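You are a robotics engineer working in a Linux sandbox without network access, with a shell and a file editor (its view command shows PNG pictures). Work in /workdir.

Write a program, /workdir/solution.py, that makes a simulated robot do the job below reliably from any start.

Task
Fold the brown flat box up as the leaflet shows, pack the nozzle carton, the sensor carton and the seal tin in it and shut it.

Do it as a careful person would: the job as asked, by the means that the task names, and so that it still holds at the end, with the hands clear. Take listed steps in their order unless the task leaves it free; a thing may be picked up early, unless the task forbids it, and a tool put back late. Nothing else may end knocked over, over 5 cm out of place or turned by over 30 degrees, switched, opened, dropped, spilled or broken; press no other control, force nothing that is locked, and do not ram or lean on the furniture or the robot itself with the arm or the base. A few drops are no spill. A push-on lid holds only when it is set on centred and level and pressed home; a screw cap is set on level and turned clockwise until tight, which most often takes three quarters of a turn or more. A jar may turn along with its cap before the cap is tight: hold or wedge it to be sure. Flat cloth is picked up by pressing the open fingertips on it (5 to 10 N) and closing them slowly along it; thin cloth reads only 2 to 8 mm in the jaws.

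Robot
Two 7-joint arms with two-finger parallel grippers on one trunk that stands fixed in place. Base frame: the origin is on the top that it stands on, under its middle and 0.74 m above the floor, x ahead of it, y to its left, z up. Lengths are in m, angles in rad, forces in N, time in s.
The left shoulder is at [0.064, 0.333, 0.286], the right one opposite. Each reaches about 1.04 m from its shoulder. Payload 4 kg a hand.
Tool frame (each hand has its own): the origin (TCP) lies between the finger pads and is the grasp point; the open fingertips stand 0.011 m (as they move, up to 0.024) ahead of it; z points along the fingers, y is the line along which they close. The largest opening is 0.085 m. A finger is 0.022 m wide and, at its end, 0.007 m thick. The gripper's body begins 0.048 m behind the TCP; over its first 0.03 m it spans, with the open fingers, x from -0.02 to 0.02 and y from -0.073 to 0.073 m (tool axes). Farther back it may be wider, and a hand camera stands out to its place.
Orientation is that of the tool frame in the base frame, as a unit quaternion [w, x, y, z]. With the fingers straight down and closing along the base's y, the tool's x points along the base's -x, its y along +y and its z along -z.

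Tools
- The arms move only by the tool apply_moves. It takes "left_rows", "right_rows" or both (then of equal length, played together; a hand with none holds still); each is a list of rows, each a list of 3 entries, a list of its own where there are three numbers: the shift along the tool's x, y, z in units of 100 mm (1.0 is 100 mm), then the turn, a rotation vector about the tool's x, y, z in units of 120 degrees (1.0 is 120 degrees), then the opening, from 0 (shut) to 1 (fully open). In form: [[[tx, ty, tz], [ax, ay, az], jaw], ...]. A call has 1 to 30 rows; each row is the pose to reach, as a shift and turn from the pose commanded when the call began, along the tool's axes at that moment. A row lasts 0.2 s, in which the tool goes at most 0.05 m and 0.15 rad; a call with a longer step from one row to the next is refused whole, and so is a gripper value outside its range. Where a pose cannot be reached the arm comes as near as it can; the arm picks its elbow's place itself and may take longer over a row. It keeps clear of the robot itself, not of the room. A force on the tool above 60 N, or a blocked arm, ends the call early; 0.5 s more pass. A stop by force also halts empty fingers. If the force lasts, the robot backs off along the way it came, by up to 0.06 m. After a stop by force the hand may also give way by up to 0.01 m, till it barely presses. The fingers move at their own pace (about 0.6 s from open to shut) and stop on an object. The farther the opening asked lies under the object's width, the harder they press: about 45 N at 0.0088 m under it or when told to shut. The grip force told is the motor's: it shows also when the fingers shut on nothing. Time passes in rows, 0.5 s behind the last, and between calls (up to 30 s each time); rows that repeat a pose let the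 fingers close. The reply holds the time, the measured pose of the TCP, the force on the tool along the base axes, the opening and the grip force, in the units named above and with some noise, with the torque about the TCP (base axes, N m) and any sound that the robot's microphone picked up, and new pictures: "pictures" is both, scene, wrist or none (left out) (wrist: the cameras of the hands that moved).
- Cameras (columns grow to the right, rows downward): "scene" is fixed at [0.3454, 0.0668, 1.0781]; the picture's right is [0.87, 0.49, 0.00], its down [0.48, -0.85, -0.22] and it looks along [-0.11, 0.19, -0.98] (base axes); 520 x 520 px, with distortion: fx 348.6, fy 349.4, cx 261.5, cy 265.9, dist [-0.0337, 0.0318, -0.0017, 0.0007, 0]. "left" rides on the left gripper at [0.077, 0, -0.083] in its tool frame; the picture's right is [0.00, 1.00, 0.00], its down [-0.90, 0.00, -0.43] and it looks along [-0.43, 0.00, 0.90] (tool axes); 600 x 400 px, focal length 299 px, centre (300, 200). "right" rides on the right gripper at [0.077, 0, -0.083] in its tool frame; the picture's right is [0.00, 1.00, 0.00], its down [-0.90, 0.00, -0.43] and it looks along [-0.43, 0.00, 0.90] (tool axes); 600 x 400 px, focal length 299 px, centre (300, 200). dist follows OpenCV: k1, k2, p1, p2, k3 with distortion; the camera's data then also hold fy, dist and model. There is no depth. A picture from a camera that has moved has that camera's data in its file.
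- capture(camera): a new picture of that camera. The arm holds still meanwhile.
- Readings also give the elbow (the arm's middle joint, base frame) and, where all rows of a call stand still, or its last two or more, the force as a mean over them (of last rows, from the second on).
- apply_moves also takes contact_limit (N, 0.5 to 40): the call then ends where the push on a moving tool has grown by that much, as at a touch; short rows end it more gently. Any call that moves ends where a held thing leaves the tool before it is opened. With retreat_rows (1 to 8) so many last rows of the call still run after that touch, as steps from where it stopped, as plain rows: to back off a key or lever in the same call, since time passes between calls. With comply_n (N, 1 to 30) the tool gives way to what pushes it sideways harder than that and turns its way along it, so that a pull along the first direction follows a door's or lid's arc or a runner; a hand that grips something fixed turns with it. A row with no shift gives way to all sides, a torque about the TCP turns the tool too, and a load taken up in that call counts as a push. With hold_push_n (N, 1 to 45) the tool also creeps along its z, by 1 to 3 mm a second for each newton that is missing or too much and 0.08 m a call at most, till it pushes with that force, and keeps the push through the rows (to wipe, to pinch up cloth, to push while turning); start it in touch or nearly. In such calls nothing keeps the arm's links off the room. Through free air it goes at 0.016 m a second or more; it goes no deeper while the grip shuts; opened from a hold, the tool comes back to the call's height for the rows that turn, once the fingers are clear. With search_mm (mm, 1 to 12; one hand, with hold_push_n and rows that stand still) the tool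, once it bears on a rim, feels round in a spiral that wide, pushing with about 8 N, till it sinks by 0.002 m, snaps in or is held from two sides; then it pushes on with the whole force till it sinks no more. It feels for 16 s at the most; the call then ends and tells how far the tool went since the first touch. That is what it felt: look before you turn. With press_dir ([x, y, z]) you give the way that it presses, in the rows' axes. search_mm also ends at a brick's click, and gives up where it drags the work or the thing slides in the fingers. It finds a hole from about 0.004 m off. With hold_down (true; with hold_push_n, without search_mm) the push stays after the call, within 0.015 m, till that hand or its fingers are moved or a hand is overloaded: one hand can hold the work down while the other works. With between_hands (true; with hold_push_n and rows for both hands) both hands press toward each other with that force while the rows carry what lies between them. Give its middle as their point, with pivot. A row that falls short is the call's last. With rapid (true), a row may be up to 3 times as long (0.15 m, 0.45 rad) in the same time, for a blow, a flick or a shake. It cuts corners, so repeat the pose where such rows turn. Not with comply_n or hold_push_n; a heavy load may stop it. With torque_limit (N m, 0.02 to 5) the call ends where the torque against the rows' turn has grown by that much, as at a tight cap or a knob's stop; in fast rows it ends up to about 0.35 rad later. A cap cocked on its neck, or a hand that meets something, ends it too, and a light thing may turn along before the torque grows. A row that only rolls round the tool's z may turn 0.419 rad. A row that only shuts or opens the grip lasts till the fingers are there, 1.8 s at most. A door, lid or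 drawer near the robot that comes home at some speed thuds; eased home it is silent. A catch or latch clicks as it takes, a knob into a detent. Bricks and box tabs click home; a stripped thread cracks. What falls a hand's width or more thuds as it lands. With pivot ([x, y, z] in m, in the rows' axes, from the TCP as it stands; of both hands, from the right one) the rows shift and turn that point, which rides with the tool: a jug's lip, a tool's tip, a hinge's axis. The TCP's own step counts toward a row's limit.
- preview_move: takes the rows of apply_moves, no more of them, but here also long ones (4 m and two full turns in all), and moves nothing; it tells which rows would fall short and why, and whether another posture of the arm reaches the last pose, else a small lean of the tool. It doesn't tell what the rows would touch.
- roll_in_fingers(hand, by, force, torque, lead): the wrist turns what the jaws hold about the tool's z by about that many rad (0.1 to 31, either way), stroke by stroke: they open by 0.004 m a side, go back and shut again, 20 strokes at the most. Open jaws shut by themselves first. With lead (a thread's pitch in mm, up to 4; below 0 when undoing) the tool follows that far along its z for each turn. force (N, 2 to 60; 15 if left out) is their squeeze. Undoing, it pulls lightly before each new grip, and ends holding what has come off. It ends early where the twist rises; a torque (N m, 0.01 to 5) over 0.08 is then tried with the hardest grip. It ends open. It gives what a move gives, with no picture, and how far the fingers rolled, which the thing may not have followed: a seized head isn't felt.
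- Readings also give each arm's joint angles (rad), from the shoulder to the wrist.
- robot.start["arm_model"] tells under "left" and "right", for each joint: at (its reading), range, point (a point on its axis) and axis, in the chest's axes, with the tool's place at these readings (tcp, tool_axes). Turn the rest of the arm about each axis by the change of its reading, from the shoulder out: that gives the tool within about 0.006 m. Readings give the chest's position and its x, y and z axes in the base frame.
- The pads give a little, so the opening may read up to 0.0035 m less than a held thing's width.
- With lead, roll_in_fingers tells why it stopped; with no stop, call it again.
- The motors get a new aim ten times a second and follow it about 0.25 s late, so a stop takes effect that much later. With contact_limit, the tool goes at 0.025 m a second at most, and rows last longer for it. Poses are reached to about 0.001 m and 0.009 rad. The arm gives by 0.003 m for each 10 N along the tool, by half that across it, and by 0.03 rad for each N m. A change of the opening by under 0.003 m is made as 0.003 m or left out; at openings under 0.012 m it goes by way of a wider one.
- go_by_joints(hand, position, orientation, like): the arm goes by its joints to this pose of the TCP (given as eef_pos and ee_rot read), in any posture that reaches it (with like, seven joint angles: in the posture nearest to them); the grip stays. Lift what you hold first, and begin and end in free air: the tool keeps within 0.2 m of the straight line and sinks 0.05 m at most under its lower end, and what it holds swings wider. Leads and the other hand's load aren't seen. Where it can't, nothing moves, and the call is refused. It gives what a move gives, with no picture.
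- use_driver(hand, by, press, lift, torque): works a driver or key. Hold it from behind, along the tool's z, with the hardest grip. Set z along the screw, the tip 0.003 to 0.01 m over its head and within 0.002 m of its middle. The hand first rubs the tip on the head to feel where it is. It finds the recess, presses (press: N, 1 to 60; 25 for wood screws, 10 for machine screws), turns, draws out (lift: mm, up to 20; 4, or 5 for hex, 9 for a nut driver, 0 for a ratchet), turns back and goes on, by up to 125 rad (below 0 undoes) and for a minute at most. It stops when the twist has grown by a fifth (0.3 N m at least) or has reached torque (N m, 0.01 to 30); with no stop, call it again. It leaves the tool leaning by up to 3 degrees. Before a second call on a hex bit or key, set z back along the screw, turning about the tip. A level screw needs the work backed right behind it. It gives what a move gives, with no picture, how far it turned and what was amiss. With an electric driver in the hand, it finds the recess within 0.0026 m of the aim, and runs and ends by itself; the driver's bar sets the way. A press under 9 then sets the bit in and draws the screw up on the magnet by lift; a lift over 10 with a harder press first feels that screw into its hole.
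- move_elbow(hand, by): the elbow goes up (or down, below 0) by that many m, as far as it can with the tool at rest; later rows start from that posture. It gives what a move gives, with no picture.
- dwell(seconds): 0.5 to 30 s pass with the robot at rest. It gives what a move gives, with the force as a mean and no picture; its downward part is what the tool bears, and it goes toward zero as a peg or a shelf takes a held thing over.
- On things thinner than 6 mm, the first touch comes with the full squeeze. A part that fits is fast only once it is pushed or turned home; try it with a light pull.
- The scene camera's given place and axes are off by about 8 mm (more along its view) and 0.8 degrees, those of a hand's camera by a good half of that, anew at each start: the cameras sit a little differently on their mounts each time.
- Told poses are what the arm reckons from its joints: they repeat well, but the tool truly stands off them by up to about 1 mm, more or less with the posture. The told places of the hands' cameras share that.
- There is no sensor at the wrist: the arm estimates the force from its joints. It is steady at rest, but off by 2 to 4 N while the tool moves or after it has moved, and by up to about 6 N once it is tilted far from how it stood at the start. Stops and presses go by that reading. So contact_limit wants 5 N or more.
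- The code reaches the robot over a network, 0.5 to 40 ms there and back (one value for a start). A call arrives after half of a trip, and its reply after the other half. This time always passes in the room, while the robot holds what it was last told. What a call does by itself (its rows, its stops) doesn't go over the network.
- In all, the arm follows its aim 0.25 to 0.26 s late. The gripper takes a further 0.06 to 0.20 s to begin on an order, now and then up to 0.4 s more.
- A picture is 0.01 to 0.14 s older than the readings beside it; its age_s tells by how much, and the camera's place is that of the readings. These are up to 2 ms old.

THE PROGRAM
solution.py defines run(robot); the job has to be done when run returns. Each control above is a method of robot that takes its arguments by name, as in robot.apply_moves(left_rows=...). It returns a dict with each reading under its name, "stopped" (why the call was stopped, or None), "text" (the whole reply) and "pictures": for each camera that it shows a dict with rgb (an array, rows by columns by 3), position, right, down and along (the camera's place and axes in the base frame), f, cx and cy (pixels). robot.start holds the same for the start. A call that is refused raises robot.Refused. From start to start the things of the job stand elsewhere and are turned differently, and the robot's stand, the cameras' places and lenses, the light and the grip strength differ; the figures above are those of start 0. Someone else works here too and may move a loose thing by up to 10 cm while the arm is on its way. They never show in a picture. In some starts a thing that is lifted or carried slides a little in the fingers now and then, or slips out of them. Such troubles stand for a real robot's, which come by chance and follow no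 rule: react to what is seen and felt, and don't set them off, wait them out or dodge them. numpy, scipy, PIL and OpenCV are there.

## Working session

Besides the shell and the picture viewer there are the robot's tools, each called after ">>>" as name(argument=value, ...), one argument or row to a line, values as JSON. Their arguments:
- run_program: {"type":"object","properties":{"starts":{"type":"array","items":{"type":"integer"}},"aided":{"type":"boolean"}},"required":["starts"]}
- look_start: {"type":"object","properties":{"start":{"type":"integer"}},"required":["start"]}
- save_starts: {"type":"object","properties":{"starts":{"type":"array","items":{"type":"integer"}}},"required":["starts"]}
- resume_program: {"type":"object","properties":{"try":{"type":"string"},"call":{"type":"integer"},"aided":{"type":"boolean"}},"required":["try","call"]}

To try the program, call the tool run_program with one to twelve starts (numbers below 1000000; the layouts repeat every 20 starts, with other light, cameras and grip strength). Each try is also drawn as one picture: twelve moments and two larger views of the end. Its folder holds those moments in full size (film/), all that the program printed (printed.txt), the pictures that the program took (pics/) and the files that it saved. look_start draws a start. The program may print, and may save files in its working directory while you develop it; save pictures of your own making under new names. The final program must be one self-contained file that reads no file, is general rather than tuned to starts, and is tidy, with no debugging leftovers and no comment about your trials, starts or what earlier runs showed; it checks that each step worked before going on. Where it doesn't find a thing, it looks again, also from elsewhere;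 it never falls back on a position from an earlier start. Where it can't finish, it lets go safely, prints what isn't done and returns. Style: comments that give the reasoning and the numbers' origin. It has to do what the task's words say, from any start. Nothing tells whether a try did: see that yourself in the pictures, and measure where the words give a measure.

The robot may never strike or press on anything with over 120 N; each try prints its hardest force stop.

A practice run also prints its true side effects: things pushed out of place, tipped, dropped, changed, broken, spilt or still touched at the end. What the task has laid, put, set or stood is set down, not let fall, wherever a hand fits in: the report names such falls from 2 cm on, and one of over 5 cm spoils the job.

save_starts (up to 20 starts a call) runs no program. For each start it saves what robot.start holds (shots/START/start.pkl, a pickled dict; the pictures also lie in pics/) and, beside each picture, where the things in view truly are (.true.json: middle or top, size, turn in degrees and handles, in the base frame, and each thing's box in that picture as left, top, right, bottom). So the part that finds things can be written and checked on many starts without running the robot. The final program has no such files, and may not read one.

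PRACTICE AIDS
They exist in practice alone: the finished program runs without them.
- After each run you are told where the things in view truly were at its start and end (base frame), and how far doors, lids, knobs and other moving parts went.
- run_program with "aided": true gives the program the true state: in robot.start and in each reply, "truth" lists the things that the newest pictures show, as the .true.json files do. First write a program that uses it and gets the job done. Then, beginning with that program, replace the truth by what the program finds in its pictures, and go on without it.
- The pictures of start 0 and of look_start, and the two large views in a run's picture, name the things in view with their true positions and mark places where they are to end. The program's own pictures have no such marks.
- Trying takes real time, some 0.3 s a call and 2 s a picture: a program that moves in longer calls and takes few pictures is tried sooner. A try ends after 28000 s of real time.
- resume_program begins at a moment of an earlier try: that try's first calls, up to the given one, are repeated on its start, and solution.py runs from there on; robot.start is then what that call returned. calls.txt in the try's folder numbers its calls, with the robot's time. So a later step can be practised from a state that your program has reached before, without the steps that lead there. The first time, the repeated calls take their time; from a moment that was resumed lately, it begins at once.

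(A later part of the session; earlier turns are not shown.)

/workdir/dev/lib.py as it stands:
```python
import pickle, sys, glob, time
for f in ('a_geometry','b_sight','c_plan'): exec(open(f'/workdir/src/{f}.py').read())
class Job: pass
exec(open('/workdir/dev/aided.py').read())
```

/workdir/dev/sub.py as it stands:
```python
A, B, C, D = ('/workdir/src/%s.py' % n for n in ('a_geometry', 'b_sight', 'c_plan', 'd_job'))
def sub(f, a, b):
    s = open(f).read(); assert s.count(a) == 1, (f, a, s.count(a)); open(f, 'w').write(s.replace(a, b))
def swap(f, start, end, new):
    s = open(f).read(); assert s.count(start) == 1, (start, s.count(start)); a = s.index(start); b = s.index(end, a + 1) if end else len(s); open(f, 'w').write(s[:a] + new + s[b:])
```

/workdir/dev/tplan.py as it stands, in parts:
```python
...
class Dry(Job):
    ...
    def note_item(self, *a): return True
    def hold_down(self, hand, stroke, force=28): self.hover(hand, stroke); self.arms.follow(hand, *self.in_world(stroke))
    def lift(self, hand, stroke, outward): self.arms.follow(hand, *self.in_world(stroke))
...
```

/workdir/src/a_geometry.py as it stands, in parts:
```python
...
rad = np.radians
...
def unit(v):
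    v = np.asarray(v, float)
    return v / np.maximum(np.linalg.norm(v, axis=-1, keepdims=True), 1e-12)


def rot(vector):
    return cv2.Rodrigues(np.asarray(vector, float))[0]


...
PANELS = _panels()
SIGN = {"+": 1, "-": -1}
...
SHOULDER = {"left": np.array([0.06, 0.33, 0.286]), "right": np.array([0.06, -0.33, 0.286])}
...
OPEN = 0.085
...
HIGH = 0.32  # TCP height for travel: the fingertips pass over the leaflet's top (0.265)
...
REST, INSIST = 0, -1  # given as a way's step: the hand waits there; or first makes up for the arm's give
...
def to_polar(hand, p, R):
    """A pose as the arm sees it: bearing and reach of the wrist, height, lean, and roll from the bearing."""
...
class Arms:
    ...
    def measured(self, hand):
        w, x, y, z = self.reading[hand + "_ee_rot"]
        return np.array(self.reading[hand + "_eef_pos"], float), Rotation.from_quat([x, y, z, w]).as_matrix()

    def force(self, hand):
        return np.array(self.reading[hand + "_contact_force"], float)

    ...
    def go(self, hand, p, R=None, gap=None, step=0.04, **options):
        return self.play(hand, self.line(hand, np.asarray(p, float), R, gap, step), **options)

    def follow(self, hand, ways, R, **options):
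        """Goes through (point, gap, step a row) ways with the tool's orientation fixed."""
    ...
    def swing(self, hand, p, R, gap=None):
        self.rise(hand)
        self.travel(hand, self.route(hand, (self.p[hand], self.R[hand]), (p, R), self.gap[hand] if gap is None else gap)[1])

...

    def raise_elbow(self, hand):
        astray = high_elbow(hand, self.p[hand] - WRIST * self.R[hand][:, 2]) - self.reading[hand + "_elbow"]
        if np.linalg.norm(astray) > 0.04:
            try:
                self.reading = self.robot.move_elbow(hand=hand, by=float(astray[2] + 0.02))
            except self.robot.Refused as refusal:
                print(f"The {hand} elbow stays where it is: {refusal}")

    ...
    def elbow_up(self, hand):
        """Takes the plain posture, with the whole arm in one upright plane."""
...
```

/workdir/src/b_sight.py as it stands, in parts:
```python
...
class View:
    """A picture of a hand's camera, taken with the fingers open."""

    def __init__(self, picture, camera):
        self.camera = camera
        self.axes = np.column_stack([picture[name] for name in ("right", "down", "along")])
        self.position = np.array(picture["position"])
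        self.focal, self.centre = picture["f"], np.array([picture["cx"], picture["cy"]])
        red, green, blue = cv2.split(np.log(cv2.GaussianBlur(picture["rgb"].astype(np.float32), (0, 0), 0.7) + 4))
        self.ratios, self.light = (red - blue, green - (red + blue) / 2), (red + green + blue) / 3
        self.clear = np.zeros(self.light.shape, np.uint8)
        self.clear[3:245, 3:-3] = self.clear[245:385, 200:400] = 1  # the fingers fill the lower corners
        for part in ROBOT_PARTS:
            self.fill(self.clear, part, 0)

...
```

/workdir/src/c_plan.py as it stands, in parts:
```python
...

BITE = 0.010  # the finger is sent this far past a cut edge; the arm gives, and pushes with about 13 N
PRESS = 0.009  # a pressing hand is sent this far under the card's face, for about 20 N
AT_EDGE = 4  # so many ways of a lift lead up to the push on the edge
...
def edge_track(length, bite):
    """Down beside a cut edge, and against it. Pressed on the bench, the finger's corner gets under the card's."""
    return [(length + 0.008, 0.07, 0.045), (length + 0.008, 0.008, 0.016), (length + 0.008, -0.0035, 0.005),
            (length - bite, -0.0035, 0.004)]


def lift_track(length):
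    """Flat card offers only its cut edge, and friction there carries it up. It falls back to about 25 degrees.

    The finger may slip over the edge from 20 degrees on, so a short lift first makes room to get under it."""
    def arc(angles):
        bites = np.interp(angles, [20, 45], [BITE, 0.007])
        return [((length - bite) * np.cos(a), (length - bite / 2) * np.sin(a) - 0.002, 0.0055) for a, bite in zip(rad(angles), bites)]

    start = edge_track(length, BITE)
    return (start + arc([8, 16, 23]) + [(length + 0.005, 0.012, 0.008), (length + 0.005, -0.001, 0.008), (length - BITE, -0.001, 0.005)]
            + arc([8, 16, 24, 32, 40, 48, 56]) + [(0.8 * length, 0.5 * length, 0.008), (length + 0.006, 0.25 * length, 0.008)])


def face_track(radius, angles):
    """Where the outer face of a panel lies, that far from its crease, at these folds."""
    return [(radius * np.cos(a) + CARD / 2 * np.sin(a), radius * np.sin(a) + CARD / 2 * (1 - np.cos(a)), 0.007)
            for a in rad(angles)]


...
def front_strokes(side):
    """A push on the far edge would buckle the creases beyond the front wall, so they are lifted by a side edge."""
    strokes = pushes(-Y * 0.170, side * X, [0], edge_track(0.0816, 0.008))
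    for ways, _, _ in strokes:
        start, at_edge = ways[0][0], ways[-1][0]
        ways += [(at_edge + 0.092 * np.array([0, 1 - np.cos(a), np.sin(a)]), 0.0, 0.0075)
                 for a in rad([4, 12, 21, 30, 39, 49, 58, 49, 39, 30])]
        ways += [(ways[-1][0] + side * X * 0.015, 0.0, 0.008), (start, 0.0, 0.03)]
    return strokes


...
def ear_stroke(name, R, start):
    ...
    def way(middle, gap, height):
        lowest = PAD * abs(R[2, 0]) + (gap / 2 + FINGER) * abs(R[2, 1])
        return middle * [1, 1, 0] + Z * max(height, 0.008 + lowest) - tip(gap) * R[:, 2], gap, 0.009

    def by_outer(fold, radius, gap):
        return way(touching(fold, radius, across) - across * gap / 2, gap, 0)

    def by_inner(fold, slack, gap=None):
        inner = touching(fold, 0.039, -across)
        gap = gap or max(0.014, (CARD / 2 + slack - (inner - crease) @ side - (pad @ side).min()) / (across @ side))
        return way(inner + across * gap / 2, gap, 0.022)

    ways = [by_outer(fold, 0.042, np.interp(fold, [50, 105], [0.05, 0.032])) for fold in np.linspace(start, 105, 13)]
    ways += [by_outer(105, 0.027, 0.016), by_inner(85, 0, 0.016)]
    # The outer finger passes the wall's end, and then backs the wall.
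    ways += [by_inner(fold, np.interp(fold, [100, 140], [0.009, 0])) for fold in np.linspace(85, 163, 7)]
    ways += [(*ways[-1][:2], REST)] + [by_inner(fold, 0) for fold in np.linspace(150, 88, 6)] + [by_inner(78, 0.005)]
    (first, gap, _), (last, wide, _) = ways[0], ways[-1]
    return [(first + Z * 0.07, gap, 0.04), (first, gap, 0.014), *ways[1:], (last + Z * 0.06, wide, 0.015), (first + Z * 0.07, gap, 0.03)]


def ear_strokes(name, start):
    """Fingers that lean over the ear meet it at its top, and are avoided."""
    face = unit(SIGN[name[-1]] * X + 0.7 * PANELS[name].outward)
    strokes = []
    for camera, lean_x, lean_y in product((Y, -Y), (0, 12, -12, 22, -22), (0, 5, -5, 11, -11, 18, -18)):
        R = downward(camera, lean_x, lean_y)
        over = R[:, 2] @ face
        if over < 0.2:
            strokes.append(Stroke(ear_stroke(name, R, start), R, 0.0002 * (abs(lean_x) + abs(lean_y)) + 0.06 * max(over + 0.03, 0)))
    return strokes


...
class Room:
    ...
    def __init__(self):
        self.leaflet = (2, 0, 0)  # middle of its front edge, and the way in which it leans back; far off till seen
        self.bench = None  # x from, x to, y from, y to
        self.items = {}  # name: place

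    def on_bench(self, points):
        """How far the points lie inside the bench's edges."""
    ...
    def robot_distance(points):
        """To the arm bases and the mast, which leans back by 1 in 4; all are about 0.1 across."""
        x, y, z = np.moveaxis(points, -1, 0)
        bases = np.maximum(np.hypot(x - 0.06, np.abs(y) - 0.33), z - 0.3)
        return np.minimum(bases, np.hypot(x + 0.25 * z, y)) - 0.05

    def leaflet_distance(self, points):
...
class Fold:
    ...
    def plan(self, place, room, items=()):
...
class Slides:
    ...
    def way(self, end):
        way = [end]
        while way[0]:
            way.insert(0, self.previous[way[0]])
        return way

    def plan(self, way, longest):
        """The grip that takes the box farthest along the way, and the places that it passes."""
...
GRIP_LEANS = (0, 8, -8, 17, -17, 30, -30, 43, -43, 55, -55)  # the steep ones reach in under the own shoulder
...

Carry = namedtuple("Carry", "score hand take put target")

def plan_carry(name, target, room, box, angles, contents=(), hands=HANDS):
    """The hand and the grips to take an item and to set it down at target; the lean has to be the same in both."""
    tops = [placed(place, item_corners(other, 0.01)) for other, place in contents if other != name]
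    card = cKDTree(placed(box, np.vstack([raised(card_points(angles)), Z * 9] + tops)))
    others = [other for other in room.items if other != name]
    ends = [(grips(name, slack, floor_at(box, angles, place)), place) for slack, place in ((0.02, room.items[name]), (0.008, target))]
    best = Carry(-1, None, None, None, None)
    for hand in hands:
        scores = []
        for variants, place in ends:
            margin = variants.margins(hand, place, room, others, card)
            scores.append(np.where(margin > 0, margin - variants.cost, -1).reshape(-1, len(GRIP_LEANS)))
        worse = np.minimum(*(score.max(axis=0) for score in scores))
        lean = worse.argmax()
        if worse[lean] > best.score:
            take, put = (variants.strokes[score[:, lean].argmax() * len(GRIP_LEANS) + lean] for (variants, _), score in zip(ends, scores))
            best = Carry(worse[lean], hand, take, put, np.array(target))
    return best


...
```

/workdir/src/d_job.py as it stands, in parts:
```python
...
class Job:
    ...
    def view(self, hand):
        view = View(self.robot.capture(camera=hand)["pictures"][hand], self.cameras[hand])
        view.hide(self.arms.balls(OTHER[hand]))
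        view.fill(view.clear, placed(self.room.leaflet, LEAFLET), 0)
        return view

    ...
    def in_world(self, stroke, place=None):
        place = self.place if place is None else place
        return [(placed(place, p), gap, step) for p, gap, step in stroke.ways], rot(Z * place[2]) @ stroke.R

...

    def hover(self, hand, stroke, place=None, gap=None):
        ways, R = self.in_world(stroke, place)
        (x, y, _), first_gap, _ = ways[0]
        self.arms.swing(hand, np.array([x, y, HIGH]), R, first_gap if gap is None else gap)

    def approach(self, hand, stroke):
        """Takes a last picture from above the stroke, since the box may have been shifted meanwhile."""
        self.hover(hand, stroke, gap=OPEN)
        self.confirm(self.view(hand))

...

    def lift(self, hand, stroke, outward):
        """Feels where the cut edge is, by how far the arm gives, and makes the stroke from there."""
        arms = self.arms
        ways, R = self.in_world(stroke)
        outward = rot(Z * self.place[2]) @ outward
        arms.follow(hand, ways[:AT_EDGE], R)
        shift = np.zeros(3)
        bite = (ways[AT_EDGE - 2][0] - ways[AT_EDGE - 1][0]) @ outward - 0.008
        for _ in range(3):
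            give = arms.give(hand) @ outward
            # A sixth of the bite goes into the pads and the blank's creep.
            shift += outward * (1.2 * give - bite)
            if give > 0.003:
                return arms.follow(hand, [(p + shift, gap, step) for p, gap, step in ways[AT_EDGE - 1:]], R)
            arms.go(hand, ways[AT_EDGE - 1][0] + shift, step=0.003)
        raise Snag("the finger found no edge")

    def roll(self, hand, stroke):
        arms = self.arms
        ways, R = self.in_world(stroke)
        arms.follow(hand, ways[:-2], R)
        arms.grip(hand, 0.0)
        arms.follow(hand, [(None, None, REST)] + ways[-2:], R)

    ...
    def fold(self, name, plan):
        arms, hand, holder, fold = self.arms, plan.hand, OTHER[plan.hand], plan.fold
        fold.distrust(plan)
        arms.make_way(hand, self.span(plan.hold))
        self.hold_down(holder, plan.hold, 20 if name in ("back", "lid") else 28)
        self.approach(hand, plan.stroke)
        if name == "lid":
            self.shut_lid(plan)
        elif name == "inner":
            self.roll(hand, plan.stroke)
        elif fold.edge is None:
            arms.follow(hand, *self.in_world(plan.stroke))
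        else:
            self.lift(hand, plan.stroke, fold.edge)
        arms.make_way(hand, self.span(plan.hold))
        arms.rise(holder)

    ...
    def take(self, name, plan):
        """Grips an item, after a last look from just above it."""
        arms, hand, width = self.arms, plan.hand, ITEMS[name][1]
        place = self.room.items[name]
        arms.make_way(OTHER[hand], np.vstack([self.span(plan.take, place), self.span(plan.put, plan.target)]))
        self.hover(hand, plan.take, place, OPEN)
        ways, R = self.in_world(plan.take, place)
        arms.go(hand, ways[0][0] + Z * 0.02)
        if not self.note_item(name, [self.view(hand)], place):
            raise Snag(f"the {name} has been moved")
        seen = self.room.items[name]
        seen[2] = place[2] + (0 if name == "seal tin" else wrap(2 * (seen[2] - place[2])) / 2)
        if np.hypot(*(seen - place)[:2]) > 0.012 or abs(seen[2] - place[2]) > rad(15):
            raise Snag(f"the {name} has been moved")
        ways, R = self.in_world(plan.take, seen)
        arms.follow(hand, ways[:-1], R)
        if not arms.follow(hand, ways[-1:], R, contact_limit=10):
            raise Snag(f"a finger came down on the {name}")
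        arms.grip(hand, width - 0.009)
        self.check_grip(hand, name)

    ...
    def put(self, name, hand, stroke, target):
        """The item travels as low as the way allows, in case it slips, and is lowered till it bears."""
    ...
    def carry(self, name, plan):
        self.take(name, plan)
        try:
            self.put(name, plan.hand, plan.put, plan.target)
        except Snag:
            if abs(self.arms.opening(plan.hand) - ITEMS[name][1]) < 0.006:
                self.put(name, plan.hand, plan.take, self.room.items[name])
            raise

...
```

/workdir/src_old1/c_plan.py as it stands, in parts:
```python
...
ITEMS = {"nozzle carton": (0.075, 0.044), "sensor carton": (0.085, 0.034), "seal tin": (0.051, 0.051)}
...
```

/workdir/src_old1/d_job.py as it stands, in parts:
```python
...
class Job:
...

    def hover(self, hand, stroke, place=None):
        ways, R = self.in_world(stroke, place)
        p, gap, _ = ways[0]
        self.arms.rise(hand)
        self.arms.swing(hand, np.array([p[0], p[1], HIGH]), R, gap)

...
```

>>> resume_program(
  try="063_start3",
  call=138,
  aided=true,
)

```text
start 3: the program ran to its end; ended at 334 s after 44 calls; force stops 0; side effects: none; picture: runs/069_start3/film.png
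truly, at the start (base frame, m): brown flat box middle [0.183, -0.046, 0.002], turned 158.0 degrees; nozzle carton middle [0.003, 0.117, 0.01], turned -75.0 degrees; brown flat box inside top [0.182, -0.048, 0.003], turned 158.0 degrees; sensor carton middle [0.129, -0.553, 0.01], turned -160.0 degrees; seal tin middle [0.143, 0.219, 0.01], turned 8.0 degrees; leaflet middle [0.498, -0.177, 0.133], turned -91.0 degrees; brown flat box left front ear middle [0.326, 0.011, 0.002], turned to -0.0 degrees (shut 90.0, open 0.0); brown flat box left side middle [0.285, -0.088, 0.002], turned to 0.0 degrees (shut 90.0, open 0.0); brown flat box left lid wing middle [0.196, -0.279, 0.002], turned to 0.0 degrees (shut 90.0, open 0.0)
truly, at the end (base frame, m): brown flat box middle [0.279, 0.027, 0.002], turned 166.0 degrees; nozzle carton middle [0.003, 0.117, 0.01], turned -75.0 degrees; brown flat box inside top [0.279, 0.025, 0.003], turned 166.0 degrees; sensor carton middle [0.129, -0.553, 0.01], turned -160.0 degrees; seal tin middle [0.143, 0.219, 0.01], turned 8.0 degrees; brown flat box left back ear middle [0.357, -0.094, 0.026], turned to -43.2 degrees (shut 90.0, open 0.0); brown flat box right back ear middle [0.204, -0.033, 0.025], turned to 94.6 degrees (shut 90.0, open 0.0); brown flat box back wall middle [0.253, -0.076, 0.002], turned to 0.0 degrees (shut 90.0, open 0.0); brown flat box lid middle [0.228, -0.174, 0.002], turned to 0.0 degrees (shut 90.0, open 0.0); leaflet middle [0.498, -0.177, 0.133], turned -91.0 degrees; brown flat box left side middle [0.363, 0.006, 0.026], turned to 90.0 degrees (shut 90.0, open 0.0); brown flat box left lid wing middle [0.325, -0.202, 0.002], turned to 0.0 degrees (shut 90.0, open 0.0); brown flat box right side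 middle [0.196, 0.048, 0.026], turned to 92.1 degrees (shut 90.0, open 0.0); brown flat box right lid wing middle [0.129, -0.153, 0.002], turned to 0.0 degrees (shut 90.0, open 0.0); brown flat box lid flap middle [0.204, -0.268, 0.002], turned to 0.0 degrees (shut 90.0, open 0.0); brown flat box inner wall middle [0.319, 0.183, 0.002], turned to -0.0 degrees (shut 90.0, open 0.0)
truly, parts that move: brown flat box left front ear turns from 90 (shut) to 0 (open) degrees: -0 at the start, -77.4 to -0 on the way, -43.1 at the end; brown flat box left side turns from 90 (shut) to 0 (open) degrees: 0 at the start, 0 to 160.7 on the way, 90 at the end; brown flat box left lid wing turns from 90 (shut) to 0 (open) degrees: 0 at the start, 0 to 0 on the way, 0 at the end; brown flat box left back ear turns from 90 (shut) to 0 (open) degrees: 0 at the start, -77.3 to 0 on the way, -43.2 at the end; brown flat box inner wall turns from 90 (shut) to 0 (open) degrees: 0 at the start, 0 to 0 on the way, -0 at the end; brown flat box wall top turns from 90 (shut) to 0 (open) degrees: -0 at the start, -0 to 0.1 on the way, 0.1 at the end; brown flat box front wall turns from 90 (shut) to 0 (open) degrees: -0 at the start, -0.1 to 0.4 on the way, -0 at the end; brown flat box right front ear turns from 90 (shut) to 0 (open) degrees: -0 at the start, -78 to 0.2 on the way, -42.4 at the end
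#143  s+=83 fe+=-42 be+=-44 
#182 bear+(r19) s+=92 be+=95 
152 tip[102 94 190] give[0 0 0] g50 -44 83
153 tip[101 94 80] give[-1 0 -1] g50 -44 83
154 tip[101 94 38] give[-1 1 -1] g50 -44 83
155 tip[98 98 11] give[-1 0 0] g50 -44 83
156 tip[86 112 11] give[-1 0 0] g50 -26 84
157 tip[69 119 11] give[-2 0 0] g50 -6 84
158 tip[48 119 11] give[-1 1 0] g50 27 84
159 tip[30 107 11] give[-1 1 0] g45 65 86
160 tip[25 90 11] give[-1 0 0] g36 96 89
161 tip[40 84 9] give[-1 0 0] g16 109 86
162 tip[56 95 22] give[-1 1 0] g16 85 83
163 tip[71 90 22] give[-1 0 0] g52 91 83
164 tip[69 77 22] give[-1 1 0] g49 108 83
165 tip[69 63 21] give[-1 1 0] g37 131 92
166 tip[77 43 22] give[-1 0 0] g20 162 90
168 tip[68 61 22] give[-1 0 0] g41 128 88
169 tip[66 76 22] give[-1 1 0] g41 113 92
170 tip[71 100 22] give[-1 1 0] g41 96 92
171 tip[71 100 67] give[-1 0 0] g41 95 92
172 tip[101 94 81] give[-1 0 0] g50 95 92
```

```bash
cd /workdir && cat > /tmp/e.py <<'EOF'
exec(open('/workdir/dev/sub.py').read())
# lift
swap(C, 'def lift_track(length):', 'def face_track', '''def lift_track(length):
    """Flat card offers only its cut edge, and friction there carries it up. It falls back to about 25 degrees.

    The finger may slip over the edge from 20 degrees on, so a short lift first makes room to get under it."""
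    def arc(angles):
        bites = np.interp(angles, [20, 45], [BITE, 0.007])
        return [((length - bite) * np.cos(a), (length - bite / 2) * np.sin(a) - 0.002, 0.0055) for a, bite in zip(rad(angles), bites)]

    under = [(length + 0.007, 0.012, 0.008), (length + 0.007, -0.001, 0.008)] + [(length - BITE, -0.001, 0.005)] * 2
    return (edge_track(length, BITE) + arc([8, 16, 26]) + [(0, 0, REST)] + under + arc([8, 16, 24, 32, 40, 48, 56])
            + [(0.8 * length, 0.5 * length, 0.008), (length + 0.006, 0.25 * length, 0.008)])


''')
sub(C, "BITE = 0.010  # the finger is sent this far past a cut edge; the arm gives, and pushes with about 13 N\n", "BITE = 0.010  # the finger is first sent this far past a cut edge; the arm gives, and pushes with 10 to 20 N\nBESIDE = 0.008  # it comes down this far from the edge\n")
sub(C, '''[(length + 0.008, 0.07, 0.045), (length + 0.008, 0.008, 0.016), (length + 0.008, -0.0035, 0.005),''', '''[(length + BESIDE, 0.07, 0.045), (length + BESIDE, 0.008, 0.016), (length + BESIDE, -0.0035, 0.005),''')
sub(C, "ways += [(ways[-1][0] + side * X * 0.015, 0.0, 0.008), (start, 0.0, 0.03)]", "ways += [(ways[-1][0] + side * X * 0.02, 0.0, 0.008), (start, 0.0, 0.03)]")
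swap(D, '    def lift(self, hand, stroke, outward):', '    def roll(', '''    def lift(self, hand, stroke, outward, force):
        """Pushes on the cut edge with this force till the stroke's first rest, and goes on from where the edge was felt."""
        arms = self.arms
        ways, R = self.in_world(stroke)
        outward = rot(Z * self.place[2]) @ outward
        arms.follow(hand, ways[:2], R)
        free = arms.force(hand)
        arms.follow(hand, ways[2:AT_EDGE], R)
        for _ in range(3):
            missing = force - (arms.force(hand) - free) @ outward
            if missing > 1.5:
                arms.go(hand, arms.p[hand] - outward * min(missing / 1300, 0.005), step=0.003)
        deeper = arms.p[hand] - ways[AT_EDGE - 1][0]
        felt = outward * np.clip((arms.measured(hand)[0] - ways[2][0]) @ outward + BESIDE, -0.008, 0.008)
        rest = next((i for i, way in enumerate(ways) if way[2] == REST), len(ways))
        shifted = [(p + (deeper if i <= rest else felt), gap, step) for i, (p, gap, step) in enumerate(ways)]
        arms.follow(hand, shifted[AT_EDGE:], R)

''')
sub(D, "            self.lift(hand, plan.stroke, fold.edge)\n", "            # From about 16 N on, a push toward the crease makes the edge ride up the finger, rather than slip under it.\n            self.lift(hand, plan.stroke, fold.edge, 13 if name == \"front\" else 19)\n")
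# ears
sub(C, '''    ways += [by_outer(105, 0.027, 0.016), by_inner(85, 0, 0.016)]
    # The outer finger passes the wall's end, and then backs the wall.
    ways += [by_inner(fold, np.interp(fold, [100, 140], [0.009, 0])) for fold in np.linspace(85, 163, 7)]
''', '''    # The fingers start up to 0.6 s late, so a pose is repeated where the next move needs them in place.
    ways += [by_outer(110, 0.022, 0.014)] * 4 + [by_inner(85, 0, 0.014)] + [by_inner(85, 0.009)] * 4
    # The outer finger passes the wall's end, and then backs the wall.
    ways += [by_inner(fold, np.interp(fold, [100, 140], [0.009, 0])) for fold in np.linspace(98, 163, 6)]
''')
sub(C, "np.interp(fold, [50, 105], [0.05, 0.032])) for fold in np.linspace(start, 105, 13)]", "np.interp(fold, [50, 105], [0.05, 0.032])) for fold in np.linspace(start, 110, 13)]")
sub(C, '''    face = unit(SIGN[name[-1]] * X + 0.7 * PANELS[name].outward)
''', '''    faces = unit(np.array([[1, 0.7], [0.2, 1]]) @ [SIGN[name[-1]] * X, PANELS[name].outward])
''')
sub(C, '''        over = R[:, 2] @ face
        if over < 0.2:''', '''        over = (faces @ R[:, 2]).max()
        if over < 0.22:''')
# columns
sub(C, '''        """To the arm bases and the mast, which leans back by 1 in 4; all are about 0.1 across."""
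        x, y, z = np.moveaxis(points, -1, 0)
        bases = np.maximum(np.hypot(x - 0.06, np.abs(y) - 0.33), z - 0.3)
        return np.minimum(bases, np.hypot(x + 0.25 * z, y)) - 0.05
''', '''        """To the arm bases with the upper arms above, and to the mast, which leans back by 1 in 4; all are 0.1 across."""
        x, y, z = np.moveaxis(points, -1, 0)
        return np.minimum(np.hypot(x - 0.06, np.abs(y) - 0.33), np.hypot(x + 0.25 * z, y)) - 0.05
''')
# views with any opening
sub(B, '''    """A picture of a hand's camera, taken with the fingers open."""

    def __init__(self, picture, camera):''', '''    """A picture of a hand's camera, taken with the fingers this far open."""

    def __init__(self, picture, camera, gap):''')
sub(B, '''        self.clear[3:245, 3:-3] = self.clear[245:385, 200:400] = 1  # the fingers fill the lower corners
''', '''        top, half = round(226 + 220 * gap), int(1180 * gap)  # the fingers fill the lower corners
        self.clear[3:top, 3:-3] = self.clear[top:385, 300 - half:300 + half] = 1
''')
sub(D, '''self.cameras[hand])
        view.hide''', '''self.cameras[hand], self.arms.gap[hand])
        view.hide''')
sub(D, '''    def hover(self, hand, stroke, place=None, gap=None):
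        ways, R = self.in_world(stroke, place)
        (x, y, _), first_gap, _ = ways[0]
        self.arms.swing(hand, np.array([x, y, HIGH]), R, first_gap if gap is None else gap)
''', '''    def hover(self, hand, stroke, place=None):
        ways, R = self.in_world(stroke, place)
        (x, y, _), gap, _ = ways[0]
        self.arms.swing(hand, np.array([x, y, HIGH]), R, gap)
''')
sub(D, "self.hover(hand, stroke, gap=OPEN)", "self.hover(hand, stroke)")
sub(D, "self.hover(hand, plan.take, place, OPEN)", "self.hover(hand, plan.take, place)")
# wound-up arm
sub(A, '''    def raise_elbow(self, hand):
        astray''', '''    def raise_elbow(self, hand):
        """With the upper arm upright, the first joint can wind up; reaching out from there would flip the arm over."""
        bearing = to_polar(hand, self.p[hand], self.R[hand])[0] * np.sign(SHOULDER[hand][1])
        if abs(self.reading[hand + "_joint angles"][0] + bearing) > 1.25 and self.p[hand][2] > HIGH - 0.01:
            self.elbow_up(hand)
        astray''')
# doubts about carries
sub(C, 'Carry = namedtuple("Carry", "score hand take put target")', 'Carry = namedtuple("Carry", "score hand take put target choice", defaults=[None] * 5)')
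sub(C, "best = Carry(-1, None, None, None, None)", "best = Carry(-1)")
sub(C, '''        worse = np.minimum(*(score.max(axis=0) for score in scores))
''', '''        worse = np.minimum(*(score.max(axis=0) for score in scores)) - [0.005 * room.failed[name, hand, lean] for lean in GRIP_LEANS]
''')
sub(C, "best = Carry(worse[lean], hand, take, put, np.array(target))", "best = Carry(worse[lean], hand, take, put, np.array(target), (name, hand, GRIP_LEANS[lean]))")
sub(C, "        self.items = {}  # name: place\n", "        self.items = {}  # name: place\n        self.failed = Counter()  # by item, hand and lean: how often the arm fell short\n")
sub(D, '''        self.take(name, plan)
        try:
            self.put(name, plan.hand, plan.put, plan.target)
        except Snag:
            if abs(''', '''        try:
            self.take(name, plan)
            self.put(name, plan.hand, plan.put, plan.target)
        except Snag as snag:
            self.room.failed[plan.choice] += isinstance(snag, OutOfReach)
            if self.arms.gap[plan.hand] < ITEMS[name][1] and abs(''')
EOF
python3 /tmp/e.py && python3 dev/tr.py 063_start3 655 668 back lid flap | cut -c1-130; grep -n "GRIP_LEANS =" src/c_plan.py
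```

```text
656 ap l tip[0 -86 49] give[1 1 7] F[0 0 20] g0 el53 cam-91 up(0,-23)
660 ap r tip[-35 169 163] give[0 -1 1] F[0 2 0] g0 el5 cam90 up(0,-0)
661 ap r tip[-35 27 107] give[0 -1 0] F[0 -1 2] g0 el4
662 ap l tip[0 -119 71] give[0 -1 0] F[-1 0 0] g0 el22
663 ap r tip[-36 18 82] give[-1 -1 0] F[-1 0 4] g0 el4
664 ap l tip[0 -75 57] give[0 -1 -1] F[-2 -3 1] g0 el30
665 ap r tip[-36 16 79] give[0 0 0] F[-1 -1 0] g0 el4
666 ap l tip[1 -110 61] give[1 0 0] F[0 0 1] g0 el29
667 ap r tip[-35 11 120] give[0 0 0] F[-1 -3 1] g0 el4
595:GRIP_LEANS = (0, 8, -8, 17, -17, 30, -30, 43, -43, 55, -55)  # the steep ones reach in under the own shoulder
```

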